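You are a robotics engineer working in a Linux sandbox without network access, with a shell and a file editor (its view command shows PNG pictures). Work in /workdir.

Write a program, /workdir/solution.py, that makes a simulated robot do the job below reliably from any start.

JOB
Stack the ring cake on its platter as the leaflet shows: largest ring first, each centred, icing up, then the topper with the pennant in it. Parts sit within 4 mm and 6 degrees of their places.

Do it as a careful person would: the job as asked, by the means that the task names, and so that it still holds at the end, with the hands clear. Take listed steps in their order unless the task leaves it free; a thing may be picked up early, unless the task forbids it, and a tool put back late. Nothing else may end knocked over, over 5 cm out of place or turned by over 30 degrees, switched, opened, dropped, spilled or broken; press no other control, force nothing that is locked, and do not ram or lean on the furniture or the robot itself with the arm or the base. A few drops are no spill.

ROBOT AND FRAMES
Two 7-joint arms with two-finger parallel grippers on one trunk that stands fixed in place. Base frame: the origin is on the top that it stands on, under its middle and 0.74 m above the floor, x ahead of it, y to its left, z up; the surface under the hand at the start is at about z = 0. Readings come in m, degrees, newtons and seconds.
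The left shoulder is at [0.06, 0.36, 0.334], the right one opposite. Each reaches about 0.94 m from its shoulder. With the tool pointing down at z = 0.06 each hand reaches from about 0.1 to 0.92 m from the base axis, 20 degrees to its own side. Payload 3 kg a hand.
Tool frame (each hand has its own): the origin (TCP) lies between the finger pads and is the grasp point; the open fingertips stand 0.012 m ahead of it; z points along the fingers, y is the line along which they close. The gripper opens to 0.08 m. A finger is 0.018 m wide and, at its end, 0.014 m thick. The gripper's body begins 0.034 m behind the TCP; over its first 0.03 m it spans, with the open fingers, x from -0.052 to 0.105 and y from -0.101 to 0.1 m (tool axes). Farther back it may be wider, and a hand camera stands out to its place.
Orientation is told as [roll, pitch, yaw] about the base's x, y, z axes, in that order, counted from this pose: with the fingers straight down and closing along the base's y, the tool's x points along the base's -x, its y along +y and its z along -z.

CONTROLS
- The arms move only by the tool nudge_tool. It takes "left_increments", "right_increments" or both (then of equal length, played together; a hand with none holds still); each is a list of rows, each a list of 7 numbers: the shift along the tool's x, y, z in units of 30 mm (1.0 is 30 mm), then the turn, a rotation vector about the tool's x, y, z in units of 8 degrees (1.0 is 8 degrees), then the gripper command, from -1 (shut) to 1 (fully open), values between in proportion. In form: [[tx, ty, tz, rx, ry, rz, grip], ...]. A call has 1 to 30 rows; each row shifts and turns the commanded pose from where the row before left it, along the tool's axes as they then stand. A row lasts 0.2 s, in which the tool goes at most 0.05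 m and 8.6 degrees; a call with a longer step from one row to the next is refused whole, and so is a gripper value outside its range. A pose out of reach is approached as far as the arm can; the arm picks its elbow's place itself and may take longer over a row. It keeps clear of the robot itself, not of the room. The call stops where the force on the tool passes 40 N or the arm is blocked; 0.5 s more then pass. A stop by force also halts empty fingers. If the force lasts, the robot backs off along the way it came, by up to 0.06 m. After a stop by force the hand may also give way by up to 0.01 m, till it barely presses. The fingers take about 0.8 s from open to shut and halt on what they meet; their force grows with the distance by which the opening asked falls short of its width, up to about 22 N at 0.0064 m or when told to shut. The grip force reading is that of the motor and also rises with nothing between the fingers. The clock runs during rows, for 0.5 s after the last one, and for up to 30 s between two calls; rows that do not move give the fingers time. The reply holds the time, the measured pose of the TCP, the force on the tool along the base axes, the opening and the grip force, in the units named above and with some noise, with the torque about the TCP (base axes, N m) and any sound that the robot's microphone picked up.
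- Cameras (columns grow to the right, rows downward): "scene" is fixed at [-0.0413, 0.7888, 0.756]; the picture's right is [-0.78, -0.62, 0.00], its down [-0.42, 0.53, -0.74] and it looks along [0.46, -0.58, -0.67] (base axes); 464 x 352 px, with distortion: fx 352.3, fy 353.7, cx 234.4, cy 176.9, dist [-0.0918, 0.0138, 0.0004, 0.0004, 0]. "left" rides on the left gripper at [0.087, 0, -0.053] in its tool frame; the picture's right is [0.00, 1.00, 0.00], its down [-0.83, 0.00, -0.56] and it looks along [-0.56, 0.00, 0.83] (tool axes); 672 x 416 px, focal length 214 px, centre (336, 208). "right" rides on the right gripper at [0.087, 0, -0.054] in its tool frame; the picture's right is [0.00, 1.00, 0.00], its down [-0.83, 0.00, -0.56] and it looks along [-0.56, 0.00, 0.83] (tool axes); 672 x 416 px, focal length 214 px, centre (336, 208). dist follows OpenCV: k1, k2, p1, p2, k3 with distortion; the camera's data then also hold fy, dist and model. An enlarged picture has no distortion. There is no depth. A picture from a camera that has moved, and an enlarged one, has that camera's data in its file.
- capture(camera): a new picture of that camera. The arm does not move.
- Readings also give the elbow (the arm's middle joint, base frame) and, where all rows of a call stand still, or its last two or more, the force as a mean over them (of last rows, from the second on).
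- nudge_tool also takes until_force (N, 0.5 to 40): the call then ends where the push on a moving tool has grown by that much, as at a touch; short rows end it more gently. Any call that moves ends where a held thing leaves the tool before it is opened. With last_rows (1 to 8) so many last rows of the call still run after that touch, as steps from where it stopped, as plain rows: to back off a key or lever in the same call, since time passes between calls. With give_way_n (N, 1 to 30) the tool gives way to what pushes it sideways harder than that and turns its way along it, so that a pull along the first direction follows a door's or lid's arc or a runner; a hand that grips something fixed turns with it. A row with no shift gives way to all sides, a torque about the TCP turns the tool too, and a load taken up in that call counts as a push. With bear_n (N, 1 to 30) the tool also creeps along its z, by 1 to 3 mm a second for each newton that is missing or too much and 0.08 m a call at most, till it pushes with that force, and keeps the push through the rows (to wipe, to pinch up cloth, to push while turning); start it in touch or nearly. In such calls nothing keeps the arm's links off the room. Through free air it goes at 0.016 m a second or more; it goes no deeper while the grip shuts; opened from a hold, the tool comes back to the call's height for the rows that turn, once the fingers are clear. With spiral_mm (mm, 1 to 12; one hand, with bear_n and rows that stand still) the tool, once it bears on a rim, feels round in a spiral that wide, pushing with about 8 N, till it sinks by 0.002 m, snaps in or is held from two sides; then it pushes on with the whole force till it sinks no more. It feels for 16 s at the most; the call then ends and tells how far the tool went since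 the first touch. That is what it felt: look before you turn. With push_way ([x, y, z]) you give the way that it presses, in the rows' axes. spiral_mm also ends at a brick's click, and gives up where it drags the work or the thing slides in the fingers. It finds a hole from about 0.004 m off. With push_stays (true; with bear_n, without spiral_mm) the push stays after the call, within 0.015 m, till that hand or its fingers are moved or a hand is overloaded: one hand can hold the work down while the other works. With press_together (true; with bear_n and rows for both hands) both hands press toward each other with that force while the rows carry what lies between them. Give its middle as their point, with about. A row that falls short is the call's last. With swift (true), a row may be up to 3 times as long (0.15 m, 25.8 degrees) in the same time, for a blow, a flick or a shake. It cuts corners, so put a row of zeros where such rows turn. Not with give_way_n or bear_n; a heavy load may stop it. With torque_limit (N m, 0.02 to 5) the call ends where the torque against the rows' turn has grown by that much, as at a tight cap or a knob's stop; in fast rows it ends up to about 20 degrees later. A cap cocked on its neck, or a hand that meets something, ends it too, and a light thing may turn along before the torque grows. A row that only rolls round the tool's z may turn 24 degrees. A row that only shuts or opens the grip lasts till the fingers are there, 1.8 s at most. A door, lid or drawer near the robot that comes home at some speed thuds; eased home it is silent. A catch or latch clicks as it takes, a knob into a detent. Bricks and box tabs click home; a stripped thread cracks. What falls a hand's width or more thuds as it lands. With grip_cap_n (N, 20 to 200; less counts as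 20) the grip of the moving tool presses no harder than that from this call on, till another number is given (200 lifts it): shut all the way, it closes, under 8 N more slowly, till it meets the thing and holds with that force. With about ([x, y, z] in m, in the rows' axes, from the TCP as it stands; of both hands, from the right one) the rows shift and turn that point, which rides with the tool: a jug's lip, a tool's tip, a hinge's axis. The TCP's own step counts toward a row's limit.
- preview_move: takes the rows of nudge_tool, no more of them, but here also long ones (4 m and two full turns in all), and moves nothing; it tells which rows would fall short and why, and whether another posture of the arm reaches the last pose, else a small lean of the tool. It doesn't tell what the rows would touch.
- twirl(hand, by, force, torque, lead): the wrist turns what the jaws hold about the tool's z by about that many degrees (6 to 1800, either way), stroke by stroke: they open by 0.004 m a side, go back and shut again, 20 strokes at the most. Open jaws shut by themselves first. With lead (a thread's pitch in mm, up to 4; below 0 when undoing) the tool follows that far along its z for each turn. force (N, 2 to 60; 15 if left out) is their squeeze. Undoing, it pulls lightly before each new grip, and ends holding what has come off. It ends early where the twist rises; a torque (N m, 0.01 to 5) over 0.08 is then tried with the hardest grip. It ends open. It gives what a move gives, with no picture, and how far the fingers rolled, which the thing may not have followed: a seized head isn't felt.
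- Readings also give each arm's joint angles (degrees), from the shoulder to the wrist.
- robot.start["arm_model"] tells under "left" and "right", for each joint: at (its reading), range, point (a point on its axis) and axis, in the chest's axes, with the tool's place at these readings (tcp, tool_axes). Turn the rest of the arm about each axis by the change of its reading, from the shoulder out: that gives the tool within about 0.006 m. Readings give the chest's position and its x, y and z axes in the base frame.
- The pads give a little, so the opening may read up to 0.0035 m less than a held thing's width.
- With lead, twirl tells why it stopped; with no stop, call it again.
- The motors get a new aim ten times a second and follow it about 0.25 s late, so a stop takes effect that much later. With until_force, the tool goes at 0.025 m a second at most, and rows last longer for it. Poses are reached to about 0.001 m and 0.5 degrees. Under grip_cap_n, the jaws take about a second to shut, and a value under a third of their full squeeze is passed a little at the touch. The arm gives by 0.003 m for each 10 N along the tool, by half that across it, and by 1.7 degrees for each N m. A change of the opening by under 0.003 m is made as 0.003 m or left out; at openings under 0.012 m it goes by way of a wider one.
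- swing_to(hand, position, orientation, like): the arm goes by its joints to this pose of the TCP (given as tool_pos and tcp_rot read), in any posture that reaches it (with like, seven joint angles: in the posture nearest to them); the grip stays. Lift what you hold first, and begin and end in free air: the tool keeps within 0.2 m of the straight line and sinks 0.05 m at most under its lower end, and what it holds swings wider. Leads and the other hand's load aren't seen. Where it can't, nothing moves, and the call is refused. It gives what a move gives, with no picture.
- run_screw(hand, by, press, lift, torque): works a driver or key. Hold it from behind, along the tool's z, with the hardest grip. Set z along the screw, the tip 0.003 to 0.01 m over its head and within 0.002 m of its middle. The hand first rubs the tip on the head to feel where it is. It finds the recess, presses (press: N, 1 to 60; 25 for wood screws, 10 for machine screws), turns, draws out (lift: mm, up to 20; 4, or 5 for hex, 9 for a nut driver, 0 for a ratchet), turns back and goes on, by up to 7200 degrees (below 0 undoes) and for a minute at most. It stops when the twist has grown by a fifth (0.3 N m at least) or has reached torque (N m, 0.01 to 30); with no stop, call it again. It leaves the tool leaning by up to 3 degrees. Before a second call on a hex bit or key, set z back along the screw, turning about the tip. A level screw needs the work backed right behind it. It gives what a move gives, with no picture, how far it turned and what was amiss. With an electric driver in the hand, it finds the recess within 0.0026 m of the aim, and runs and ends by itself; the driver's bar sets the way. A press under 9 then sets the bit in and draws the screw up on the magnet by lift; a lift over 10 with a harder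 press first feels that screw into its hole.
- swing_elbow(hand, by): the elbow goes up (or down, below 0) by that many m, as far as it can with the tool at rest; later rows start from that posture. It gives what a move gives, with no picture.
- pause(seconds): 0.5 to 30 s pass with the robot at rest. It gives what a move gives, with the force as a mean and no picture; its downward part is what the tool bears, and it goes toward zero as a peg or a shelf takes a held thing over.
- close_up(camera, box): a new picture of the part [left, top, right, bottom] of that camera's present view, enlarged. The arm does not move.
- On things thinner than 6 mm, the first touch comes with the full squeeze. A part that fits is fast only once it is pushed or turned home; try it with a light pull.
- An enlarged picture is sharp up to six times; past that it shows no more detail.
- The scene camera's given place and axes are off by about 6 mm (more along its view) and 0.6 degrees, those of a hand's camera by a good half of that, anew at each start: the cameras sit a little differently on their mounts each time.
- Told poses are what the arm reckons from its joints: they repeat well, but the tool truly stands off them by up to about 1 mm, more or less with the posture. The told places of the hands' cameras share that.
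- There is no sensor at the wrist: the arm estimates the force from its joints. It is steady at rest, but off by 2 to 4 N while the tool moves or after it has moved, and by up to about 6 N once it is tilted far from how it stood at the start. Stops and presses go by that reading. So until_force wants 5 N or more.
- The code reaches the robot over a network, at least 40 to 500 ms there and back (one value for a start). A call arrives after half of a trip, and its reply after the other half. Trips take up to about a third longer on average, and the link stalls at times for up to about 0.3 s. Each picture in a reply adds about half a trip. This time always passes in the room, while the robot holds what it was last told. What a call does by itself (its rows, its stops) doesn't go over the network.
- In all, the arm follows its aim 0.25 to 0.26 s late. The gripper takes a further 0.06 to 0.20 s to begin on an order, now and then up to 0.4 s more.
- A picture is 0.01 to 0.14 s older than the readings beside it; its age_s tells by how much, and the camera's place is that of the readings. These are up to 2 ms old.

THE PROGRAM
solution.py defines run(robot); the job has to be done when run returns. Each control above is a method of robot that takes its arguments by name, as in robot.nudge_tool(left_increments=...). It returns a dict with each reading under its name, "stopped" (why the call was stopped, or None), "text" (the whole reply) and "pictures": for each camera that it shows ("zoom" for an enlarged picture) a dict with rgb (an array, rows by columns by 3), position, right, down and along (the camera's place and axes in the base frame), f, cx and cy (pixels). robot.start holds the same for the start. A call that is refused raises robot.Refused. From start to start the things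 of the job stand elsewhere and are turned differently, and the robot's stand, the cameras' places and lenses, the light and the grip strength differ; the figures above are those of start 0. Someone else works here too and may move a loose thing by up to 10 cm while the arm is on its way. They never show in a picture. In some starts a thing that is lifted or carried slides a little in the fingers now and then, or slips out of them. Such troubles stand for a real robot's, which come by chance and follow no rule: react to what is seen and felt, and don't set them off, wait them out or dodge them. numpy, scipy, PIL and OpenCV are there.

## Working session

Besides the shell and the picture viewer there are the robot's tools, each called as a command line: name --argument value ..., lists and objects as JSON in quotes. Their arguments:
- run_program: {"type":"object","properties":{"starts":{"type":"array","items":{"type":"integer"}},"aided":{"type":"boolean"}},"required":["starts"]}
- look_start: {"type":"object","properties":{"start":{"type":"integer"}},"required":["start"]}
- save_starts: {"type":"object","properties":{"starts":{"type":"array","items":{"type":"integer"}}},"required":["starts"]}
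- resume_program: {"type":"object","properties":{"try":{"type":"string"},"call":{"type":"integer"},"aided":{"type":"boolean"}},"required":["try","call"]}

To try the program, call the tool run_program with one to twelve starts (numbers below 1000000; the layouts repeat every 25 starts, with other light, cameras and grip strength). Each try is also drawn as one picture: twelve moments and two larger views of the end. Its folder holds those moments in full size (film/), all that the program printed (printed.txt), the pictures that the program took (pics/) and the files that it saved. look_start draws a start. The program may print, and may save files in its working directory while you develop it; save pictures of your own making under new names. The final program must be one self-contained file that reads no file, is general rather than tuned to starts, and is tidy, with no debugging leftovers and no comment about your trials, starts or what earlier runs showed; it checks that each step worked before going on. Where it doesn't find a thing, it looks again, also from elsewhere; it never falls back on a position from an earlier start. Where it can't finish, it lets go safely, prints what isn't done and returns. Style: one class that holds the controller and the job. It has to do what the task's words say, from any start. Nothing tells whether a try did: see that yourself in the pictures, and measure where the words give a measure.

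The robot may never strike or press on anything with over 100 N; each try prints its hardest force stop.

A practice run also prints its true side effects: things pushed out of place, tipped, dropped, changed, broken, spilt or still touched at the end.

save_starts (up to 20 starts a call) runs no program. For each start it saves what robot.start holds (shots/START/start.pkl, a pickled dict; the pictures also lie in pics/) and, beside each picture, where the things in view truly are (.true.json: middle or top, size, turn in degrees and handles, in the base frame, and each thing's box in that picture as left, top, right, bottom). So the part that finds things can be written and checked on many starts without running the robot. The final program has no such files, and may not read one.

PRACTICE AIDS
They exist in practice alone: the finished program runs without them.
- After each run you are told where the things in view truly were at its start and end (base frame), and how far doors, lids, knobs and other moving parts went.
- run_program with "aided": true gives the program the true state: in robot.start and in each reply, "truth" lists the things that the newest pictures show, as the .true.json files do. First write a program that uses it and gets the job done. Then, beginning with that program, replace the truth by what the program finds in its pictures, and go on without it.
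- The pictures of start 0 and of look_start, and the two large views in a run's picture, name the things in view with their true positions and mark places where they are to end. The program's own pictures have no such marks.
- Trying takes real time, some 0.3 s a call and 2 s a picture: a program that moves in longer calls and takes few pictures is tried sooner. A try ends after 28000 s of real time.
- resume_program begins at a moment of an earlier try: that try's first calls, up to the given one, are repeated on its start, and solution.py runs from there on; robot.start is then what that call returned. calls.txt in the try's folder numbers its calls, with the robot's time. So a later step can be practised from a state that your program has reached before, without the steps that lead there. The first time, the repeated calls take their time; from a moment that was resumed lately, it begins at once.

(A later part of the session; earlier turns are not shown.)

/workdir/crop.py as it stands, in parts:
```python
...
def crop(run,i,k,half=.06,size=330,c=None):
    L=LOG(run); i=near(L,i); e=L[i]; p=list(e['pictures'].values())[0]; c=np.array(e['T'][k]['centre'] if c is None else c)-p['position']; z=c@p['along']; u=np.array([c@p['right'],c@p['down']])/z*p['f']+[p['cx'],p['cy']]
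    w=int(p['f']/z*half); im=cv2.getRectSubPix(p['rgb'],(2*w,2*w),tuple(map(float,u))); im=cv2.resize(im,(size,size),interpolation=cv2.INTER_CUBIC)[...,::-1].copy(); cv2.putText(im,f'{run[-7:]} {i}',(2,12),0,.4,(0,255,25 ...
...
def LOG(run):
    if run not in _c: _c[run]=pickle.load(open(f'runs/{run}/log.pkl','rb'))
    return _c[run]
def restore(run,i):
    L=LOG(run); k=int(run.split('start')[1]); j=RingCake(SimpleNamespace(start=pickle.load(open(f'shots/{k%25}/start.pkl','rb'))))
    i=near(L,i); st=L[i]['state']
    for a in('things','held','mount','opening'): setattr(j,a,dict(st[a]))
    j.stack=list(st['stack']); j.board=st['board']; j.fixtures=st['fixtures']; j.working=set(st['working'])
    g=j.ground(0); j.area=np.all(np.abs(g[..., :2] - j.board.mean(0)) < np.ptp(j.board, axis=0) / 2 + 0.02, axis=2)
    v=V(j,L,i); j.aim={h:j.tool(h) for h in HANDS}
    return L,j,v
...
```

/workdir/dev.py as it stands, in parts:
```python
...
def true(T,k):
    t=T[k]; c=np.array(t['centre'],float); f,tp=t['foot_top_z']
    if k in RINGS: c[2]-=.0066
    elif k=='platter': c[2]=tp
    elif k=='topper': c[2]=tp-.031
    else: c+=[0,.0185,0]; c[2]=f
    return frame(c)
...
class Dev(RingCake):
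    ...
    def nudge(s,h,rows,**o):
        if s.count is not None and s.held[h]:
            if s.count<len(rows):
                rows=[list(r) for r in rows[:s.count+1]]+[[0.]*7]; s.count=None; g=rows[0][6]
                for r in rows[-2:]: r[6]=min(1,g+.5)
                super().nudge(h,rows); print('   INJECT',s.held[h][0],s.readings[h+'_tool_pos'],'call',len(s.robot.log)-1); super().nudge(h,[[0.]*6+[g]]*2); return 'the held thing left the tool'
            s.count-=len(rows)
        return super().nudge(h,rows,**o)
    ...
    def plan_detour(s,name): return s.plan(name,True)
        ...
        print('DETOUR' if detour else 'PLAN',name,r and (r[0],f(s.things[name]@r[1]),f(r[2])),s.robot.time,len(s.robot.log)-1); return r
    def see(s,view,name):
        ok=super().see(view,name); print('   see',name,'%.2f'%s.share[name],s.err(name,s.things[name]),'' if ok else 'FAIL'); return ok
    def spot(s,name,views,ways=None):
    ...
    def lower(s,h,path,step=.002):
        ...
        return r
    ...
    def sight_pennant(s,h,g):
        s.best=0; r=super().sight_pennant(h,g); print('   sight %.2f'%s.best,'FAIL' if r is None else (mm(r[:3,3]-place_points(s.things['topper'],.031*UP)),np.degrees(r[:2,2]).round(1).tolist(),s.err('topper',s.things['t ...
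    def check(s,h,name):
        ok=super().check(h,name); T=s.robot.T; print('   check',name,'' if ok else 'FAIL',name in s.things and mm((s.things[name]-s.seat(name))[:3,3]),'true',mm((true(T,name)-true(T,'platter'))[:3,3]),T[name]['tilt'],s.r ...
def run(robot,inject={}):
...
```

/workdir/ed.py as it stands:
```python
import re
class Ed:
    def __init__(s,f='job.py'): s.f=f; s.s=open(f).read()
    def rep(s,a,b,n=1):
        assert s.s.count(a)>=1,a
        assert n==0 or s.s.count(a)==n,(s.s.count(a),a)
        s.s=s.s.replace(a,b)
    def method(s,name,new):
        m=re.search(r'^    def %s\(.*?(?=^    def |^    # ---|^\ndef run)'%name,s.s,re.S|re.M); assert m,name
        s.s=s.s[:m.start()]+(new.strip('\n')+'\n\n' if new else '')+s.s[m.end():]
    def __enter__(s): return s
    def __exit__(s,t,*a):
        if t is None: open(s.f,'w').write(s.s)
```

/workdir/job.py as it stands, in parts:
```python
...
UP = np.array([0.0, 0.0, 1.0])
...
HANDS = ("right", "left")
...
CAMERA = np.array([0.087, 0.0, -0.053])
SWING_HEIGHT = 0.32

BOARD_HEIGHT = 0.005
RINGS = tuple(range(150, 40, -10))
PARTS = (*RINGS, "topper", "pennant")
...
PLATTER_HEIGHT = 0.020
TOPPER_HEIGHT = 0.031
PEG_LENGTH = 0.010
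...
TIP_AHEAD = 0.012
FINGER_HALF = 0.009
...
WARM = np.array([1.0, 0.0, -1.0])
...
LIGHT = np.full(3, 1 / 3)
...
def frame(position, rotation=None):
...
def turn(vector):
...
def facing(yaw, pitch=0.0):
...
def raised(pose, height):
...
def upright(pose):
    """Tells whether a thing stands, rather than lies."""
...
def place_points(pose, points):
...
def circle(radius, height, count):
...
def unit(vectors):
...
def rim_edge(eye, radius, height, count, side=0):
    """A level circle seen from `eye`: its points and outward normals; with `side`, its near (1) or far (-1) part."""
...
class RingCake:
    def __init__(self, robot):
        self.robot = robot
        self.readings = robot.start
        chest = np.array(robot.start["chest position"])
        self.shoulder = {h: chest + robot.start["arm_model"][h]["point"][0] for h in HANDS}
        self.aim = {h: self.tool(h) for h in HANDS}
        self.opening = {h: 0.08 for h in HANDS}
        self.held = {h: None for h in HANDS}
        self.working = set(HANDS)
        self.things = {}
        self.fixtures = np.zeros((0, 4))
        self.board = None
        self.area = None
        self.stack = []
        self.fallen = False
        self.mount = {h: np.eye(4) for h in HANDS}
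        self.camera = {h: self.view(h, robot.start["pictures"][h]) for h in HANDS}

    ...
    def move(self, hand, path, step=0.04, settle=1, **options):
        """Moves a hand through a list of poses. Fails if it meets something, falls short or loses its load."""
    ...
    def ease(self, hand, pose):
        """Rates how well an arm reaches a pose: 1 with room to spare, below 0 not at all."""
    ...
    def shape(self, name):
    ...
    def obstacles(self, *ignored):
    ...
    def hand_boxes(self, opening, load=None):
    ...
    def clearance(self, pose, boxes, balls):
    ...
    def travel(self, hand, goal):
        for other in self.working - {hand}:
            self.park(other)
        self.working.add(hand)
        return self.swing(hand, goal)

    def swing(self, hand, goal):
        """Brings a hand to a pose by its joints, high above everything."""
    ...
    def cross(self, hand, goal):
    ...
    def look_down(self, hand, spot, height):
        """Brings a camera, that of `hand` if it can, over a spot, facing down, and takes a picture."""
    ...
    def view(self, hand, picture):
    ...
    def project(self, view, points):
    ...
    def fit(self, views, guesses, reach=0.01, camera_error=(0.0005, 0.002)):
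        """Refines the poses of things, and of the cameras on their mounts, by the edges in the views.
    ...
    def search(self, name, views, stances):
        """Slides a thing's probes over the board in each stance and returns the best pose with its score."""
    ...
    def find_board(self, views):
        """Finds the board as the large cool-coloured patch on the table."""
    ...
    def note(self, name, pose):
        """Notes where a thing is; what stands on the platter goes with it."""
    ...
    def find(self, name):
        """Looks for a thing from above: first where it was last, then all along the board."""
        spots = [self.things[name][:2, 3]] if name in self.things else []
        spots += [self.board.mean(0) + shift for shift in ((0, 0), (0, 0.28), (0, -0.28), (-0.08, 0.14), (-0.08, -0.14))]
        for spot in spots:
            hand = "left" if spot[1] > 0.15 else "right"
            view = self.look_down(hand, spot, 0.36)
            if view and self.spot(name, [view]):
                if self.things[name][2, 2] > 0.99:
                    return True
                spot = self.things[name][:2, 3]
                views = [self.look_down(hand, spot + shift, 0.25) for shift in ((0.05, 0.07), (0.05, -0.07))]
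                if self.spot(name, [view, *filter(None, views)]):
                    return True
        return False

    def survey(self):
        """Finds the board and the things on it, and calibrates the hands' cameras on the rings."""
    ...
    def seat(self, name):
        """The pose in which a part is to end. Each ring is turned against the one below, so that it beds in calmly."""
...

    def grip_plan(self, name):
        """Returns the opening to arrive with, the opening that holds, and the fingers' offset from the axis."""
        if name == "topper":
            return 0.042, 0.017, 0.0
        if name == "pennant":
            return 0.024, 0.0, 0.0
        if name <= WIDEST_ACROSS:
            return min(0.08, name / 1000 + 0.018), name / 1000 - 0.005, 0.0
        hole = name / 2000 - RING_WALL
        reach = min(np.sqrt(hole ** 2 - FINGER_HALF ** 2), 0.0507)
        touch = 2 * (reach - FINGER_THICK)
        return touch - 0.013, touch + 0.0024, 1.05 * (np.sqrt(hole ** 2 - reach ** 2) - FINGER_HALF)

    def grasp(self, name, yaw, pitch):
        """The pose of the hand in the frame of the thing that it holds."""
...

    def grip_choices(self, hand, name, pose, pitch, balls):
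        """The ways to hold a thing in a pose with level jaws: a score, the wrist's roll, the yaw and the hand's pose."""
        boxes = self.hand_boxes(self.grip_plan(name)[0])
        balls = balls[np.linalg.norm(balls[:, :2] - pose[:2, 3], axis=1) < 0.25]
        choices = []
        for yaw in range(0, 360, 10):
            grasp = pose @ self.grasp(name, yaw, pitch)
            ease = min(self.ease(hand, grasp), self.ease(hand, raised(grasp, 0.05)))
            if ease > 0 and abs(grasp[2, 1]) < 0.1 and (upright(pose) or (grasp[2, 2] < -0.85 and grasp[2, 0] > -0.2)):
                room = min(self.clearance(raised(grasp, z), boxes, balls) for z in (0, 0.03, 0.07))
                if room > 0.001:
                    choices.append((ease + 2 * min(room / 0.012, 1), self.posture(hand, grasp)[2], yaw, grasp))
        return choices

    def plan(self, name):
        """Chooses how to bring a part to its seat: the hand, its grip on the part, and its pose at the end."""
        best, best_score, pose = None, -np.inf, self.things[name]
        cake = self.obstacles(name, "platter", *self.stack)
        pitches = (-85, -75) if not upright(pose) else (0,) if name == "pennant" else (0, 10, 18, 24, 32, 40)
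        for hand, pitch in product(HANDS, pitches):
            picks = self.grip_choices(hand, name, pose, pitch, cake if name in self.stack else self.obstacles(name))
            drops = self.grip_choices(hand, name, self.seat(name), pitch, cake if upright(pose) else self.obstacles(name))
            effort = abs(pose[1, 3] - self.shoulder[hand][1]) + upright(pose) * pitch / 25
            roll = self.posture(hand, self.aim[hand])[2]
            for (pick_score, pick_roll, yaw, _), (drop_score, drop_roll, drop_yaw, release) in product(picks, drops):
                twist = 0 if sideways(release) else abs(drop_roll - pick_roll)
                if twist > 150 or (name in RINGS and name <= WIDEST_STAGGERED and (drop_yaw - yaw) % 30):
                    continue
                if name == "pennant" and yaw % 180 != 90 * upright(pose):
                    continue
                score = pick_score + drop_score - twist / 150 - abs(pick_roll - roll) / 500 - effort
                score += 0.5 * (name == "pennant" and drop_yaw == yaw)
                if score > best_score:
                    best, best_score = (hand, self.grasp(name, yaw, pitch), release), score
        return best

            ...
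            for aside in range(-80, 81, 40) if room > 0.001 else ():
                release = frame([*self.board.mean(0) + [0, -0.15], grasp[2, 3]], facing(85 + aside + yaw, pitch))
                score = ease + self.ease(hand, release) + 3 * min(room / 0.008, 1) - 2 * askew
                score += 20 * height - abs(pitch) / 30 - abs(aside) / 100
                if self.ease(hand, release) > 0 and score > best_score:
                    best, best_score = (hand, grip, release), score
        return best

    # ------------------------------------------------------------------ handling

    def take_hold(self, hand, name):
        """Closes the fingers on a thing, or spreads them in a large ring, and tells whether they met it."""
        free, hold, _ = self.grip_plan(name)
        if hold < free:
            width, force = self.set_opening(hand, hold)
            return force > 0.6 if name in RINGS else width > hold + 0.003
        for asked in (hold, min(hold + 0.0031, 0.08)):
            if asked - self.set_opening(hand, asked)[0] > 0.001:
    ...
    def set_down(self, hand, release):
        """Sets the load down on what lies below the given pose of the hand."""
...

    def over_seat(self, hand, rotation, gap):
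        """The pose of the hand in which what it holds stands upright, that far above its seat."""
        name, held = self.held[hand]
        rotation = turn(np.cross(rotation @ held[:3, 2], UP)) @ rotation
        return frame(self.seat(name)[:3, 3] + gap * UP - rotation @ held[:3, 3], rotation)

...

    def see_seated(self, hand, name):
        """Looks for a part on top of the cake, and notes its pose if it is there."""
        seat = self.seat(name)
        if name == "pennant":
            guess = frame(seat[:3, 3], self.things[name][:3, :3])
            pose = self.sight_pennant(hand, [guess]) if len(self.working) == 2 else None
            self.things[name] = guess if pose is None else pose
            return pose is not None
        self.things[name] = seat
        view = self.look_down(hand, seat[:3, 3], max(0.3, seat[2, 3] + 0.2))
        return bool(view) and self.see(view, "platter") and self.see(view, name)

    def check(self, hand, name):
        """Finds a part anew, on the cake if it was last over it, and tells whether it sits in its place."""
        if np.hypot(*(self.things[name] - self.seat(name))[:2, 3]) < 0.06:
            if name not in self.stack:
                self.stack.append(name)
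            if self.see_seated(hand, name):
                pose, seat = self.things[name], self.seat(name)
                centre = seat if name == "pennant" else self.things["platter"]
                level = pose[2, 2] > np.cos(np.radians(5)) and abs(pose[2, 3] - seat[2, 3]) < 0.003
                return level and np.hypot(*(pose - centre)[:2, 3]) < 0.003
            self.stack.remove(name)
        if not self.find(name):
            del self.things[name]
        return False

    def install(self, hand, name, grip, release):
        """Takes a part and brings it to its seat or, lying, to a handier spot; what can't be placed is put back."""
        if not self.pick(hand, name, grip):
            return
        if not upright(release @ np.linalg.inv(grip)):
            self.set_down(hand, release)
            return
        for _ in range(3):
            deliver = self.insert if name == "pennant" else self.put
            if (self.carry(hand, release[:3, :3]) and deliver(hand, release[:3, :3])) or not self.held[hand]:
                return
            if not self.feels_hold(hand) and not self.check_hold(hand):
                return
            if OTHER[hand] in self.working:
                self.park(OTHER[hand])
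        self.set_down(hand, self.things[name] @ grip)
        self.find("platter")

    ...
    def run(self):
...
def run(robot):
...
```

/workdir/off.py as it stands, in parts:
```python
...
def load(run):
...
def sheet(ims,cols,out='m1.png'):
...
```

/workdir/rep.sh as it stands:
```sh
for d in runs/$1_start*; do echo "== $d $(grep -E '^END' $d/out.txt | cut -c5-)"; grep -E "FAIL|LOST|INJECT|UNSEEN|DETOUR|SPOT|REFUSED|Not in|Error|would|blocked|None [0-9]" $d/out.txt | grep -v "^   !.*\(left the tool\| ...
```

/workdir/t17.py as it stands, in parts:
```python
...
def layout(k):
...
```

```bash
cd /workdir; cat > pv.py <<'EOF'
"""views from the pics folder of an unaided run"""
from t17 import *
import os
def pview(j,f,opening=.08,hand=None):
    J=json.load(open(f+'.json')); J['rgb']=cv2.imread(f+'.png')[...,::-1]; hand=hand or f.split('_')[-1]
    v=j.view(hand,J); c=j.camera[hand]; v.tool=v.eye@np.linalg.inv(j.mount[hand])@np.linalg.inv(c.eye)@c.tool; v.opening=opening; return v
def psurvey(run):
    k=int(run.split('start')[1]); j=RingCake(SimpleNamespace(start=pickle.load(open(f'shots/{k%25 if os.path.exists(f"shots/{k%25}") else 0}/start.pkl','rb'))))
    fs=[f[:-4] for f in sorted(glob.glob(f'runs/{run}/pics/*.png')) if '/000_' not in f]; it=iter(fs)
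    j.travel=lambda h,p:True; j.look=lambda h:pview(j,next(it)); j.survey(); return j,list(it)
EOF
python - <<'EOF'
from pv import *
j,rest=psurvey('032_start124'); p=j.things['pennant']; print(p.round(3), np.degrees(np.arctan2(p[1,0],p[0,0])))
j,dy=layout(0); j.stack=list(RINGS)
for r in RINGS: j.things[r]=j.seat(r)
j.things['topper']=j.seat('topper'); j.stack.append('topper'); p0=j.things['pennant']
for h in range(-180,180,30):
    j.things['pennant']=p0@frame([0,0,0],turn(np.radians(h)*UP)); print(h,j.plan('pennant') and 'ok',end='; ')
EOF
```

```text
[[ 0.999 -0.001  0.04   0.482]
 [-0.001  0.999  0.048  0.203]
 [-0.04  -0.048  0.998  0.004]
 [ 0.     0.     0.     1.   ]] -0.055390622081308925
-180 ok; -150 ok; -120 ok; -90 ok; -60 ok; -30 ok; 0 ok; 30 ok; 60 ok; 90 ok; 120 ok; 150 ok; 
```

```bash
cd /workdir; python - <<'EOF'
from pv import *
j,rest=psurvey('032_start124'); print(j.board)
j.stack=list(RINGS)
for r in RINGS: j.things[r]=j.seat(r)
j.things['topper']=j.seat('topper'); j.stack.append('topper'); p0=j.things['pennant']
for p in (p0,frame(p0[:3,3]),frame([.485,.209,.004])):
    j.things['pennant']=p; print(bool(j.plan('pennant')))
    for h in HANDS:
        for yaw in (90,270,0,180):
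            g=p@j.grasp('pennant',yaw,0); print(' ',h,yaw,'ease %.2f'%j.ease(h,g),'room',[round(1000*j.clearance(raised(g,z),j.hand_boxes(.024),j.obstacles('pennant')),1) for z in (0,.03,.07)],end=';')
        print()
EOF
```

```text
[[ 0.19  -0.3  ]
 [ 0.518  0.58 ]]
False
  right 90 ease 1.00 room [np.float64(-0.6), np.float64(7.5), np.float64(24.3)];  right 270 ease -0.53 room [np.float64(-0.6), np.float64(7.5), np.float64(24.3)];  right 0 ease 0.84 room [np.float64(32.6), np.float64(43.3), np.float64(50.0)];  right 180 ease 0.76 room [np.float64(-9.8), np.float64(-1.7), np.float64(15.5)];
  left 90 ease -0.26 room [np.float64(-0.6), np.float64(7.5), np.float64(24.3)];  left 270 ease 1.00 room [np.float64(-0.6), np.float64(7.5), np.float64(24.3)];  left 0 ease 1.00 room [np.float64(32.6), np.float64(43.3), np.float64(50.0)];  left 180 ease 0.26 room [np.float64(-9.8), np.float64(-1.7), np.float64(15.5)];
True
  right 90 ease 1.00 room [np.float64(4.0), np.float64(12.3), np.float64(30.1)];  right 270 ease -0.53 room [np.float64(4.0), np.float64(12.3), np.float64(30.1)];  right 0 ease 0.84 room [np.float64(29.2), np.float64(39.9), np.float64(50.0)];  right 180 ease 0.76 room [np.float64(-4.4), np.float64(4.3), np.float64(22.3)];
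  left 90 ease -0.31 room [np.float64(4.0), np.float64(12.3), np.float64(30.1)];  left 270 ease 1.00 room [np.float64(4.0), np.float64(12.3), np.float64(30.1)];  left 0 ease 1.00 room [np.float64(29.2), np.float64(39.9), np.float64(50.0)];  left 180 ease 0.29 room [np.float64(-4.4), np.float64(4.3), np.float64(22.3)];
True
  right 90 ease 1.00 room [np.float64(1.0), np.float64(9.4), np.float64(27.4)];  right 270 ease -0.53 room [np.float64(1.0), np.float64(9.4), np.float64(27.4)];  right 0 ease 0.84 room [np.float64(29.4), np.float64(40.2), np.float64(50.0)];  right 180 ease 0.76 room [np.float64(-7.5), np.float64(3.0), np.float64(19.8)];
  left 90 ease -0.29 room [np.float64(1.0), np.float64(9.4), np.float64(27.4)];  left 270 ease 1.00 room [np.float64(1.0), np.float64(9.4), np.float64(27.4)];  left 0 ease 1.00 room [np.float64(29.4), np.float64(40.2), np.float64(50.0)];  left 180 ease 0.28 room [np.float64(-7.5), np.float64(3.0), np.float64(19.8)];
```

```bash
cd /workdir; python - <<'EOF'
from pv import *
for t in json.load(open('shots/0/pics/000_scene.true.json')) if 1 else []:
    if isinstance(t,dict) and ('leaflet' in t['name'] or 'board' in t['name'] or 'trug' in t['name']): print(t)
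for run in ('032_start124','032_start123','032_start117','032_start116'):
    import job
    k=int(run.split('start')[1]); j=RingCake(SimpleNamespace(start=pickle.load(open(f'shots/0/start.pkl','rb'))))
    fs=[f[:-4] for f in sorted(glob.glob(f'runs/{run}/pics/*.png')) if '/000_' not in f]; it=iter(fs); V_=[]
    def look(h): V_.append(pview(j,next(it))); return V_[-1]
    j.travel=lambda h,p:True; j.look=look; j.survey(); a=j.board.copy(); j.find_board(V_[:2]); b=j.board.copy(); j.find_board(V_); print(run,a.ravel().round(3),b.ravel().round(3),j.board.ravel().round(3))
EOF
```

```text
032_start124 [ 0.19  -0.3    0.518  0.58 ] [ 0.198 -0.296  0.522  0.582] [ 0.198 -0.412  0.522  0.748]
032_start123 [ 0.194 -0.298  0.526  0.582] [ 0.198 -0.294  0.522  0.582] [ 0.198 -0.468  0.522  0.748]
032_start117 [ 0.192 -0.344  0.524  0.532] [ 0.198 -0.344  0.522  0.532] [ 0.198 -0.498  0.522  0.748]
032_start116 [ 0.196 -0.338  0.52   0.534] [ 0.198 -0.342  0.522  0.534] [ 0.198 -0.5    0.522  0.748]
```

```bash
cd /workdir; python - <<'EOF'
import json
J=json.load(open('shots/0/pics/000_scene.true.json')); J=J if isinstance(J,list) else J.get('things',J)
for t in J:
    if not 'ring' in t['name'].split()[-1]: print(t)
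EOF
```

```text
{'name': 'striped cake topper', 'centre': [0.485, 0.275, 0.029], 'size': [0.032, 0.032, 0.041], 'yaw': -90.0, 'tilt': 0, 'foot_top_z': [0.008, 0.049], 'box': [197, 189, 207, 203]}
{'name': 'cake pennant', 'centre': [0.485, 0.19, 0.046], 'size': [0.046, 0.009, 0.084], 'yaw': -90.0, 'tilt': 2, 'foot_top_z': [0.004, 0.089], 'box': [215, 168, 226, 187]}
{'name': 'ring cake leaflet', 'centre': [0.63, 0.145, 0.133], 'size': [0.42, 0.193, 0.265], 'yaw': -90.0, 'tilt': 0, 'foot_top_z': [0.0, 0.265], 'box': [130, 64, 255, 211]}
{'name': 'cake platter', 'centre': [0.3, 0.25, 0.015], 'size': [0.178, 0.178, 0.02], 'yaw': -90.0, 'tilt': 0, 'foot_top_z': [0.005, 0.025], 'box': [226, 200, 290, 251]}
{'name': 'pastry board', 'centre': [0.36, 0.145, 0.013], 'size': [0.88, 0.33, 0.025], 'yaw': -90.0, 'tilt': 0, 'foot_top_z': [0.0, 0.025], 'box': [110, 119, 348, 345]}
```

View /workdir/shots/0/pics/000_scene.png

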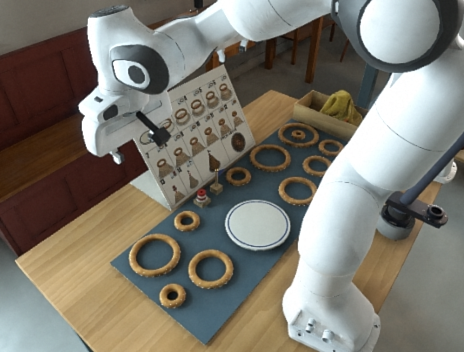

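```bash
cd /workdir; python - <<'EOF'
from crop import *
L=LOG('031_start16')
idx=[i for i,e in enumerate(L) if 'state' in e and i>=216]; print([(i,L[i]['tag']) for i in idx]); print(L[idx[0]]['T'][70],L[idx[0]]['T'][80])
sheet([crop('031_start16',i,70,.06,400) for i in idx[:3]]+[crop('031_start18',i,60,.06,400) for i,e in enumerate(LOG('031_start18')) if e['tag'] in('see_seated 60','see_seated 50')]+[crop('031_start18',i,70,.06,400) for i,e in enumerate(LOG('031_start18')) if e['tag'] in('see_seated 70',)],3)
EOF
```

```text
[(222, 'see_seated 70'), (226, 'find 70'), (232, 'find 70'), (238, 'find 70'), (244, 'find 70'), (250, 'find 70'), (256, 'find 70'), (260, 'find 70'), (266, 'find 70'), (272, 'find 70'), (278, 'find 70'), (284, 'find 70')]
{'name': 'almond cake ring', 'centre': [0.317, 0.2, 0.136], 'size': [0.07, 0.07, 0.013], 'yaw': 170.0, 'tilt': 0, 'foot_top_z': [0.129, 0.142]} {'name': 'almond cake ring', 'centre': [0.294, 0.203, 0.123], 'size': [0.08, 0.08, 0.013], 'yaw': -66.0, 'tilt': 0, 'foot_top_z': [0.116, 0.129]}
```

View /workdir/m1.png

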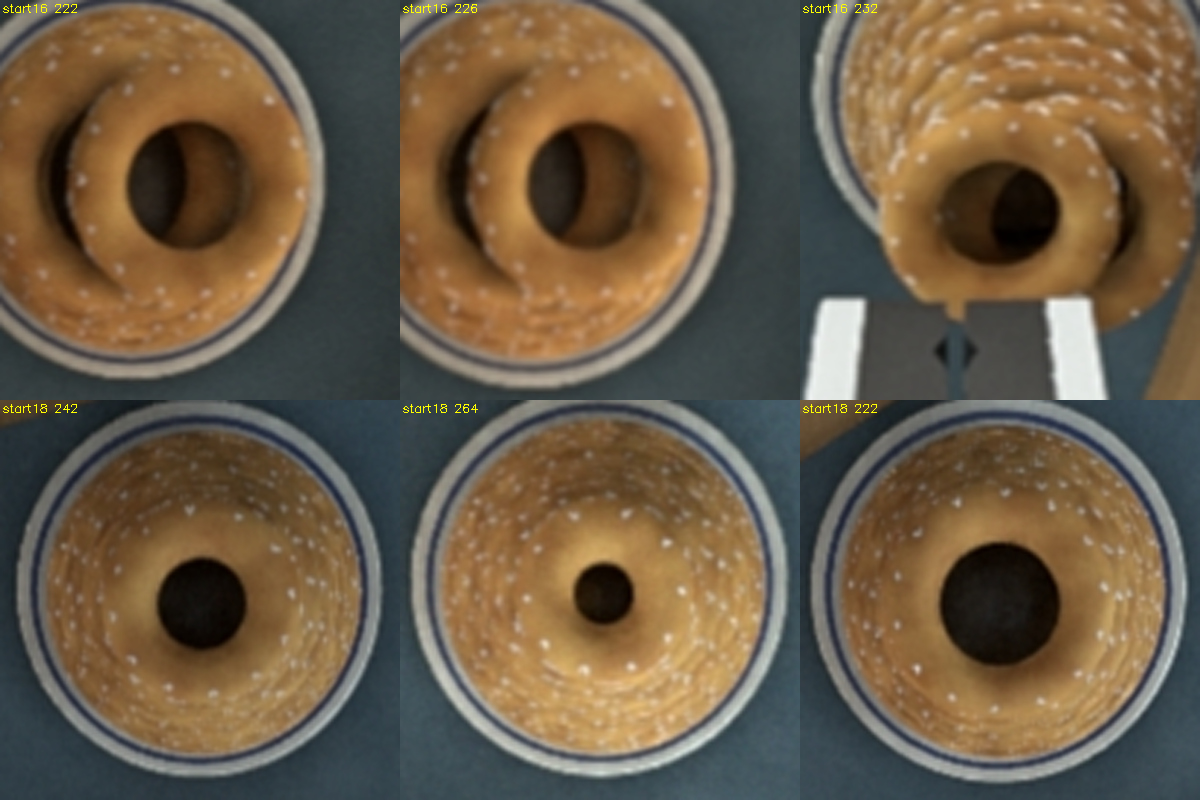

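```bash
cd /workdir; cp job.py job_v3.py; cat > e.py <<'EOF'
from ed import Ed
with Ed() as e:
    e.rep('''        self.stack = []
''','''        self.stack = []
        self.home = {}
''')
    e.rep('''            view.eye = view.eye @ self.mount[view.hand]
''','''            view.eye = view.eye @ self.mount[view.hand]
        self.find_board(views[:2])
''')
    e.rep("far + 0.01 + z / 2","far + 0.013 + z / 2")
    e.method('stances','''
    def stances(self, name):
        """The ways in which a thing may rest, each as a list of poses; the usual one comes first."""
        if name == "pennant":  # standing, lying on the board, lying along the platter's rim
            ways = [(-0.001, 0, [0], 30), (0.003, 89, [0, 180], 6), (0.023, 89, [35, 145], 6)]
        elif name == "topper":  # standing, lying, upside down
            ways = [(0.013, 0, [0], 360), (0.016, 99, [0], 12), (TOPPER_HEIGHT, 180, [0], 360)]
        elif name == "platter":
            ways = [(PLATTER_HEIGHT, 0, [0], 360)]
        else:  # flat, leaning on something
            ways = [(0, 0, [0], 360), (0.01, 20, [0], 45)]
        return [[frame((BOARD_HEIGHT + height) * UP, Rotation.from_euler("zyz", [roll, tilt, heading], True).as_matrix())
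                 for roll in rolls for heading in range(0, 360, step)] for height, tilt, rolls, step in ways]
''')
    e.method('spot','''
    def spot(self, name, views, ways=None):
        """Searches the views for a thing, and notes the pose that explains its colours and its outline best."""
        best, best_score = None, 0
        for stances in ways or self.stances(name):
            pose, score = self.search(name, views, stances)
            if score > 0.45:
                level = pose[2, 2] > 0.99
                poses, share, _ = self.fit(views, {name: (pose, (0.005, 0, 0) if level else (0.005, 0.002, 0.1))}, 0.004)
                score += share[name] + 0.1 * (level and name in RINGS)
                if share[name] > 0.45 and score > best_score:
                    best, best_score = poses[name], score
        if best is not None:
            self.note(name, best)
        return best is not None
''')
    e.rep('''        self.things[name] = pose

    def see(''','''        self.things[name] = pose
        self.home.setdefault(name, pose)

    def see(''')
    e.method('see','''
    def see(self, view, name, shifts=([0, 0, 0],)):
        """Tells whether a resting thing is about where it was, or at one of the shifts from there, and notes its place."""
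        spread, reach = ((0.002, 0, 0.02), 0.003) if name == "pennant" else ((0.01, 0, 0), 0.01)
        if not upright(self.things[name]):
            spread, reach = (0.003, 0.0005, 0.04), 0.005
        fits = [self.fit([view], {name: (frame(shift) @ self.things[name], spread)}, reach) for shift in shifts]
        poses, share, _ = max(fits, key=lambda fit: fit[1][name])
        found = share[name] > (0.25 if name == "pennant" else 0.45)
        if found:
            self.note(name, poses[name])
        return found
''')
    e.rep('''        return bool(view) and self.see(view, "platter") and self.see(view, name)
''','''        shifts = np.vstack([[0, 0, 0], circle(0.015, 0, 8)])
        return bool(view) and self.see(view, "platter") and self.see(view, name, shifts[:9 if name in RINGS else 1])
''')
    e.rep('''            if unit(eye - TOPPER_HEIGHT * UP)[2] > 0.2:
                parts.append((*rim_edge(eye, 0.00345, TOPPER_HEIGHT, 32), -LIGHT))
''','''            if unit(eye - TOPPER_HEIGHT * UP)[2] > 0.2:
                parts.append((*rim_edge(eye, 0.00345, TOPPER_HEIGHT, 32), -LIGHT))
            if unit(eye)[2] < -0.8:
                parts = [(*rim_edge(eye, FLANGE_RADIUS, 0, 48), LIGHT)]
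''')
    e.rep("STICK_RADIUS = 0.003\n","FLANGE_RADIUS = 0.016\nSTICK_RADIUS = 0.003\n")
    e.rep('''        if name == "topper":
            arc =''','''        if name == "topper" and stance[2, 2] < -0.8:
            flange = circle(0.012, 0, 12)
            return [(flange, 1.9 * flange, LIGHT / 0.8), (0.25 * flange - PEG_LENGTH * UP, flange, WARM / 0.3),
                    (flange, 1.9 * flange, WARM / 0.25)]
        if name == "topper":
            arc =''')
    e.rep('''        stick = np.outer([0.005, 0.018, 0.032, 0.046, 0.082], UP)
        return pairs + [(stick, stick + [0, side * 0.009, 0], WARM / 0.6) for side in (1, -1)]
''','''        stick = np.outer([0.005, 0.018, 0.032, 0.046, 0.082], UP)
        aside = unit(np.cross(stance[2, :3], UP)) * 0.009
        around = np.array([[0, -0.024, 0.048], [0, -0.033, 0.054], [0, -0.033, 0.075], [0, -0.022, 0.081]])
        pairs += [(np.repeat(around, 3, axis=0), np.tile(flag[:3], (4, 1)), BLUE / 0.3)]
        return pairs + [(stick, stick + side * aside, WARM / 0.6) for side in (1, -1)]
''')
    e.rep("LIGHT = np.full","BLUE = np.array([0.0, 1.0, -1.0])\nLIGHT = np.full")
EOF
python e.py; cat > t20.py <<'EOF'
from crop import *
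import glob,os,sys
from multiprocessing import Pool
def one(a):
    run,i=a; L,j,v=restore(run,i); e=L[i]; name=e['tag'].split()[1]; name=int(name) if name.isdigit() else name
    t=e['T'][name]; out=[]
    u=j.project(v,np.array(t['centre']))
    j.things.pop(name,None)
    for st in j.stances(name):
        pose,sc=j.search(name,[v],st)
        if pose is None: out.append('-'); continue
        level=pose[2,2]>.99; P,sh,_=j.fit([v],{name:(pose,(.005,0,0) if level else (.005,.002,.1))},.004); p=P[name]
        mid=place_points(p,np.array({'topper':[0,0,.0105],'pennant':[0,-.0185,.0425]}.get(name,[0,0,.0065])))
        out.append('%.2f/%.2f d%3d'%(sc,sh[name],min(999,1000*np.linalg.norm(mid-t['centre']))))
    return f"{run[:3]}/{run[9:]} {i} {name} z{t['centre'][2]} t{t['tilt']} {'in' if 0<u[0]<672 and 0<u[1]<416 else 'OUT'} | "+' | '.join(out)
if __name__=='__main__':
    jobs=[]
    for d in sorted(sum([glob.glob(f'runs/{r}_start*/log.pkl') for r in sys.argv[2:]],[])):
        run=d.split('/')[1]; L=LOG(run); seen={}
        for i,e in enumerate(L):
            if 'state' in e and e['tag'].startswith('find') and 'working' in e['state'] and len(e['tag'].split())>1:
                n=e['tag'].split()[1]; k=(n,tuple(e['T'][int(n) if n.isdigit() else n]['centre'])); seen[k]=seen.get(k,0)+1
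                if seen[k]<=int(sys.argv[1]): jobs.append((run,i))
    with Pool(4) as p: print('\n'.join(p.map(one,jobs)))
EOF
nproc; time python t20.py 3 028 029 030 031
```

```text
2
031/15 59 140 z0.012 t0 in | 0.94/0.99 d  1 | 0.85/0.99 d  3
031/15 330 pennant z0.007 t89 in | 0.72/0.89 d 41 | 0.88/1.00 d  2 | 0.86/0.92 d 10
031/15 344 pennant z0.007 t89 in | 0.84/0.50 d 47 | 0.91/0.95 d  0 | 0.90/0.89 d 10
031/15 348 pennant z0.007 t89 in | 0.72/0.61 d 40 | 0.92/0.96 d  1 | 0.79/0.89 d 10
031/15 370 pennant z0.007 t89 in | 0.78/0.80 d 44 | 0.90/1.00 d  1 | 0.88/0.93 d 10
031/15 380 pennant z0.007 t89 in | 0.86/0.00 d 45 | 0.91/0.93 d  0 | 0.91/0.83 d 10
031/15 384 pennant z0.007 t89 in | 0.75/0.45 d 43 | 0.94/0.89 d  1 | 0.80/0.81 d 11
031/15 406 pennant z0.007 t89 in | 0.79/0.79 d 43 | 0.87/0.97 d  1 | 0.83/0.72 d 13
031/15 410 pennant z0.007 t89 in | 0.72/0.38 d 42 | 0.90/0.89 d  1 | 0.75/0.73 d 14
031/15 414 pennant z0.007 t89 in | 0.55/0.74 d104 | 0.94/0.93 d  2 | 0.88/0.92 d  8
031/16 226 70 z0.136 t0 in | 0.27/0.18 d224 | 0.31/0.16 d234
031/16 232 70 z0.136 t0 in | 0.33/0.21 d230 | 0.34/0.26 d222
031/16 238 70 z0.136 t0 in | 0.28/0.17 d227 | 0.33/0.29 d222
031/19 303 topper z0.029 t0 in | 1.00/0.78 d  1 | 0.51/0.18 d 28 | 0.73/0.40 d  7
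031/19 307 topper z0.029 t0 in | 1.00/1.00 d  0 | 0.51/0.42 d 14 | 0.85/0.42 d  6
031/19 347 topper z0.029 t0 in | 1.00/0.78 d  1 | 0.51/0.26 d 28 | 0.74/0.35 d  5
031/19 351 topper z0.029 t0 in | 1.00/1.00 d  0 | 0.50/0.42 d 15 | 0.86/0.27 d  5
031/19 403 pennant z0.021 t88 in | 0.71/0.77 d 30 | 0.83/0.48 d 12 | 0.83/0.50 d  4
031/20 150 100 z0.012 t0 in | 0.95/1.00 d  1 | 0.93/1.00 d  6
031/20 310 topper z0.026 t180 in | 0.52/0.30 d 71 | 0.50/0.19 d 90 | 0.89/0.08 d  6
031/20 316 topper z0.026 t180 in | 0.54/0.19 d 85 | 0.47/0.19 d120 | 0.84/0.00 d  3
031/20 322 topper z0.026 t180 in | 0.50/0.30 d 67 | 0.47/0.14 d 96 | 0.85/0.00 d  5
031/21 327 pennant z0.018 t90 in | 0.78/0.41 d 31 | 0.77/0.78 d  9 | 0.75/0.76 d  4
031/21 331 pennant z0.018 t90 in | 0.66/0.09 d 54 | 0.72/0.79 d 24 | 0.76/0.64 d  8
031/21 335 pennant z0.018 t90 in | 0.61/0.07 d 57 | 0.71/0.80 d 30 | 0.74/0.50 d  5
031/22 148 100 z0.012 t0 in | 0.96/1.00 d  0 | 0.95/1.00 d  6
031/22 303 topper z0.029 t0 in | 1.00/0.99 d  1 | 0.48/0.37 d 11 | 0.79/0.40 d  5
031/22 359 pennant z0.007 t89 in | 0.73/0.91 d 52 | 0.93/1.00 d  0 | 0.91/0.89 d 13
031/22 373 pennant z0.007 t89 in | 0.84/0.54 d 49 | 0.93/0.90 d  1 | 0.90/0.72 d 11
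031/22 383 pennant z0.007 t89 in | 0.85/0.00 d 49 | 0.92/0.99 d  0 | 0.89/0.90 d 11
real	0m30.200s
user	0m52.530s
sys	0m3.934s
```

```bash
cd /workdir; sed -i 's/parts = \[(\*rim_edge(eye, FLANGE_RADIUS, 0, 48), LIGHT)\]/parts = [(*rim_edge(eye, FLANGE_RADIUS, 0, 48), -LIGHT)]/' job.py; cat > t21.py <<'EOF'
from crop import *
def multi(run,idx,name):
    vs=[restore(run,i)[2] for i in idx]; L,j,v=restore(run,idx[0]); t=L[idx[0]]['T'][name]; j.things.pop(name,None); out=[]; ims=[]
    for st in j.stances(name):
        pose,sc=j.search(name,vs,st); level=pose[2,2]>.99; P,sh,_=j.fit(vs,{name:(pose,(.005,0,0) if level else (.005,.002,.1))},.004); p=P[name]
        mid=place_points(p,np.array({'topper':[0,0,.0105],'pennant':[0,-.0185,.0425]}.get(name,[0,0,.0065])))
        out.append('%.2f/%.2f %s'%(sc,sh[name],(1000*(mid-t['centre'])).round()))
    print(run,idx,' | '.join(out))
if __name__=='__main__':
    multi('031_start20',[310],'topper'); multi('031_start20',[310,316,322],'topper'); multi('031_start21',[327,331,335],'pennant'); multi('031_start15',[344,348,330],'pennant'); multi('031_start15',[406,410,414],'pennant')
    L=LOG('031_start19'); print([(i,e['tag']) for i,e in enumerate(L) if i>400 and 'state' in e][:8])
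    L,j,v=restore('031_start16',222); j.things[70]=j.seat(70); print(j.see(v,70,np.vstack([[0,0,0],circle(.015,0,8)])),j.things[70][:3,3])
EOF
python t21.py
```

```text
031_start20 [310] 0.52/0.30 [ 48. -53.   2.] | 0.50/0.19 [90.  1. -7.] | 0.89/0.96 [-2.  1.  0.]
031_start20 [310, 316, 322] 0.54/0.18 [ 53. -59.   2.] | 0.50/0.21 [93.  0. -8.] | 0.89/0.82 [ 0.  1. -2.]
031_start21 [327, 331, 335] 0.78/0.33 [-10.  -8.  28.] | 0.77/0.24 [-0.  1. -9.] | 0.76/0.58 [-2.  5.  2.]
031_start15 [344, 348, 330] 0.84/0.27 [-24. -12.  40.] | 0.92/0.98 [-0. -1. -2.] | 0.90/0.94 [-2.  3. -1.]
031_start15 [406, 410, 414] 0.79/0.40 [-10.  -1.  40.] | 0.94/0.93 [-1. -0.  3.] | 0.88/0.91 [-3.  1. -6.]
[(403, 'find pennant'), (409, 'see_seated pennant')]
True [0.31699041 0.20011733 0.129     ]
```

```bash
cd /workdir; cat > e.py <<'EOF'
from ed import Ed
with Ed() as e:
    e.rep('''        for stances in ways or self.stances(name):
''','''        for rank, stances in enumerate(ways or self.stances(name)):
''')
    e.rep('''                level = pose[2, 2] > 0.99
                poses, share, _ = self.fit(views, {name: (pose, (0.005, 0, 0) if level else (0.005, 0.002, 0.1))}, 0.004)
                score += share[name] + 0.1 * (level and name in RINGS)
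''','''                poses, share, _ = self.fit(views, {name: (pose, (0.005, 0.002, 0.1) if rank else (0.005, 0, 0))}, 0.004)
                score += share[name] - 0.07 * rank
''')
    e.rep('''                if self.things[name][2, 2] > 0.99:
                    return True
''','''                if self.things[name][2, 2] > 0.99 and name != "pennant":
                    return True
''')
    e.rep('''        self.working = set(HANDS)
''','''        self.working = set(HANDS)
        self.hand = HANDS[0]
''')
    e.rep('''        self.working.add(hand)
        return self.swing(hand, goal)
''','''        self.working.add(hand)
        self.hand = hand
        return self.swing(hand, goal)
''')
    e.rep('self.fallen','self.upset',0)
    e.rep('''    def grip_plan(self, name):''','''    def off_centre(self, pose):
        """The distance of a pose from the platter's axis."""
        return np.hypot(*(pose - self.things["platter"])[:2, 3])

    def grip_plan(self, name):''')
    e.rep('''    def grip_choices(self, hand, name, pose, pitch, balls):
''','''    def grip_choices(self, hand, name, pose, pitch):
''')
    e.rep('''        balls = balls[np.linalg.norm(balls[:, :2] - pose[:2, 3], axis=1) < 0.25]
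''','''        below = ("platter", *self.stack) if self.off_centre(pose) < OVER_CAKE and pitch >= 0 else ()
        balls = self.obstacles(name, *below)
        balls = balls[np.linalg.norm(balls[:, :2] - pose[:2, 3], axis=1) < 0.25]
''')
    e.rep("SWING_HEIGHT = 0.32\n","SWING_HEIGHT = 0.32\nOVER_CAKE = 0.06\n")
    e.rep('''        """Chooses how to bring a part to its seat: the hand, its grip on the part, and its pose at the end."""
        best, best_score, pose = None, -np.inf, self.things[name]
        cake = self.obstacles(name, "platter", *self.stack)
''','''        """Chooses how to bring a part to its seat: the hand, its grip on the part, and its pose at the end.

        A ring that lies far astray on the cake goes back to the board, so that the one beneath can be checked.
        """
        best, best_score, pose = None, -np.inf, self.things[name]
        astray = name in RINGS and name in self.stack and self.off_centre(pose) > 0.006
        target = self.home[name] if astray else self.seat(name)
''')
    e.rep('''            picks = self.grip_choices(hand, name, pose, pitch, cake if name in self.stack else self.obstacles(name))
            drops = self.grip_choices(hand, name, self.seat(name), pitch, cake if upright(pose) else self.obstacles(name))
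''','''            picks, drops = (self.grip_choices(hand, name, place, pitch) for place in (pose, target))
''')
    e.rep('''    # ------------------------------------------------------------------ handling
''','''    def plan_sweep(self, name):
        """Chooses a hand and a level stroke of its shut fingertips that pushes a part's outer end toward open space."""
        best, best_score, pose = None, -np.inf, self.things[name]
        point = max(place_points(pose, self.shape(name)[:, :3]), key=lambda point: self.off_centre(frame(point)))
        boxes, balls, others = self.hand_boxes(0), self.obstacles(), self.obstacles(name)
        for hand, heading, yaw, pitch in product(HANDS, range(0, 360, 15), range(0, 360, 90), (0, -20, 20)):
            rotation = facing(heading + yaw, pitch)
            tip = np.r_[point[:2], BOARD_HEIGHT + 0.003 + FINGER_HALF * abs(rotation[2, 0])]
            stroke = [frame(tip + along * facing(heading)[:, 0] - TIP_AHEAD * rotation[:, 2], rotation)
                      for along in (-0.05, -0.025, 0, 0.025, 0.05)]
            ease = min(self.ease(hand, stroke[0]), self.ease(hand, stroke[-1]))
            if ease <= 0:
                continue
            room = min(*(self.clearance(raised(stroke[0], z), boxes, balls) for z in (0, 0.03, 0.07)),
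                       *(self.clearance(place, boxes, others) for place in stroke))
            pushed = self.hand_boxes(0, (name, np.linalg.inv(stroke[2]) @ pose))
            freed = min(self.clearance(place, pushed, others) for place in stroke[3:])
            remote = np.linalg.norm(stroke[-1][:2, 3] - self.board.mean(0))
            score = ease + min(room / 0.005, 2) + min(freed / 0.005, 2) - 15 * remote
            if room > 0.002 and freed > -0.004 and score > best_score:
                best, best_score = (hand, stroke[0], stroke[-1]), score
        return best

    # ------------------------------------------------------------------ handling
''')
    e.rep('''    def over_seat(self''','''    def sweep(self, hand, start, end):
        """Strokes gently over the board with shut fingers."""
        self.opening[hand] = 0
        if self.travel(hand, raised(start, 0.07)) and self.lower(hand, [start], 0.004) < 0.002:
            self.move(hand, [end], step=0.004, until_force=6)
        self.move(hand, [raised(self.aim[hand], 0.05)])

    def over_seat(self''')
    e.rep("def see_seated(self, hand, name):","def see_seated(self, name):")
    e.rep("self.sight_pennant(hand, [guess]) if","self.sight_pennant(self.hand, [guess]) if")
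    e.rep("view = self.look_down(hand, seat[:3, 3], max","view = self.look_down(self.hand, seat[:3, 3], max")
    e.rep("def check(self, hand, name):","def check(self, name):")
    e.rep("if np.hypot(*(self.things[name] - self.seat(name))[:2, 3]) < 0.06:","if self.off_centre(self.things[name]) < OVER_CAKE:")
    e.rep("self.see_seated(hand, name)","self.see_seated(name)")
    e.rep('''    def install(self, hand, name, grip, release):
        """Takes a part and brings it to its seat or, lying, to a handier spot; what can't be placed is put back."""
''','''    def install(self, name, hand, grip, release):
        """Takes a part and brings it to its seat or to a spot on the board; what can't be placed is put back."""
''')
    e.rep('''        if not upright(release @ np.linalg.inv(grip)):
            self.set_down(hand, release)
''','''        if self.off_centre(release @ np.linalg.inv(grip)) > OVER_CAKE:
            self.upset = name in RINGS
            self.set_down(hand, release)
''')
    e.method('build','''
    def attempt(self, name):
        """Does the next thing that brings a part nearer to its seat."""
        pose = self.things[name]
        plan = self.plan(name) or (abs(pose[2, 2]) < 0.5 and self.plan_detour(name))
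        if plan:
            self.install(name, *plan)
        elif name not in self.stack and (name in RINGS or not upright(pose)):
            stroke = self.plan_sweep(name)
            if stroke:
                self.sweep(*stroke)

    def build(self):
        """Installs the parts in their order, stepping back if one has been upset. Returns how many are in place."""
        done, attempts = 0, dict.fromkeys(PARTS, 0)
        while done < len(PARTS):
            name = PARTS[done]
            attempts[name] += 1
            if attempts[name] > 10 or not (name in self.things or self.find(name)):
                break
            self.upset = False
            self.attempt(name)
            if self.check(name):
                done += 1
            elif self.upset and done and name not in self.stack and not self.check(PARTS[done - 1]):
                done -= 1
        return done
''')
with Ed('dev.py') as e:
    e.rep("if s.count is not None and s.held[h]:","if s.count is not None and s.held[h] and 'until_force' not in o:")
    e.rep("def check(s,h,name):\n        ok=super().check(h,name)","def plan_sweep(s,name):\n        r=super().plan_sweep(name); print('SWEEP',name,r and (r[0],r[1][:3,3].round(3).tolist(),r[2][:3,3].round(3).tolist(),r[1][:3,2].round(2).tolist()),len(s.robot.log)-1); return r\n    def check(s,name):\n        ok=super().check(name)")
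    e.rep("def see(s,view,name):\n        ok=super().see(view,name); print('   see',name,'%.2f'%s.share[name]","def see(s,view,name,*a):\n        s.best=0; ok=super().see(view,name,*a); print('   see',name,'%.2f'%s.best")
EOF
python e.py; sed -i 's/DETOUR|/DETOUR|SWEEP|/' rep.sh; cat exp.py | head -40; python - <<'EOF'
from crop import *
import time
for run,idx,name in (('031_start21',[327,331,335],'pennant'),('031_start20',[310,316,322],'topper'),('031_start15',[406,410,414],'pennant')):
    vs=[restore(run,i)[2] for i in idx]; L,j,v=restore(run,idx[0]); print(j.spot(name,vs),j.things[name][:3,3].round(3),j.things[name][:3,2].round(2),j.things['platter'][:2,3].round(3))
    t=time.time(); a=j.plan(name); b=j.plan_detour(name); r=j.plan_sweep(name); print(bool(a),bool(b),r and (r[0],r[1][:3,3].round(3),r[2][:3,3].round(3),r[1][:3,2].round(2)),time.time()-t)
EOF
```

```text
import sys,time,pickle; sys.path.insert(0,'/workdir')
from job import *
from dev import true
class S:
    def __init__(s,robot): s.r=robot; s.Refused=robot.Refused; s.T={}; s.phase=''; s.ev=[]; s.upd(robot.start); s.free=None; s.n=0
    def upd(s,r):
        for t in r.get('truth',[]):
            k=t['name'].split()[-1]
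            if k=='ring':
                if t['size'][2]>.02: continue
                k=int(round(max(t['size'])*100)*10)
            if k in s.T and k!=getattr(s,'free',0):
                d=np.subtract(t['centre'],s.T[k]['centre'])*1000
                if np.abs(d[:2]).max()>(3.5 if k==60 else 2.5): s.ev.append((s.phase,k,d.round().astype(int).tolist()))
            s.T[k]=t
    def __getattr__(s,m):
        if m in('free',): raise AttributeError
        f=getattr(s.r,m)
        def call(**kw): r=f(**kw); s.upd(r); return r
        return call
def setup(robot,k):
    j=RingCake(SimpleNamespace(start=pickle.load(open(f'/workdir/shots/{k}/start.pkl','rb')))); j.robot=s=S(robot); j.readings=robot.start; j.aim={h:j.tool(h) for h in HANDS}; j.working={'left'}
    j.fixtures=np.array([[.535+z/2,.095+y,z,0] for y in np.arange(-0.225,0.23,0.015) for z in np.arange(0,0.27,0.015)]); return j,s
def run(robot,N=240,seed=2):
    out=open('exp.txt','w',buffering=1); rng=np.random.default_rng(seed); j,s=setup(robot,9); stats={}
    j.opening['left']=.055; j.move('left',[raised(j.aim['left'],-.0006)])
    for w in(.0581,.0612,.078): j.set_opening('left',w)
    j.move('left',[raised(j.aim['left'],.04)])
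    def sync(): j.things={k:true(s.T,k) for k in (*PARTS,'platter') if k in s.T}
    def restack():
        for _ in range(6):
            sync(); bad=[k for k in RINGS[:-1] if k in j.things and np.abs((j.things[k]-j.seat(k))[:3,3]).max()>(.006 if k<80 else .009)]
            if not bad: return True
            k=bad[0]
            if k==70 and 60 not in bad[1:] and False: pass
            if s.T[k]['tilt']>10: print('tilted',k,s.T[k]); return False
            j.stack=[r for r in RINGS if r>k]; goal=None
            if k>60 and j.things[60][2,3]>.1: k=60; goal=np.array([.36,.42,.005])
            p=j.plan(k)
            if not p: print('no plan',k,s.T[k]); return False
True [0.379 0.234 0.032] [-0.48 -0.88 -0.04] [0.3  0.25]
False False ('right', array([0.329, 0.129, 0.022]), array([0.416, 0.179, 0.022]), array([-0.17,  0.3 , -0.94])) 3.1699249744415283
True [0.422 0.267 0.035] [ 0.07  0.04 -1.  ] [0.301 0.249]
False True None 2.420149326324463
True [0.39  0.148 0.009] [-0.79 -0.61  0.04] [0.301 0.2  ]
False False ('right', array([0.307, 0.063, 0.02 ]), array([0.404, 0.089, 0.02 ]), array([ 0.,  0., -1.])) 2.818873167037964
```

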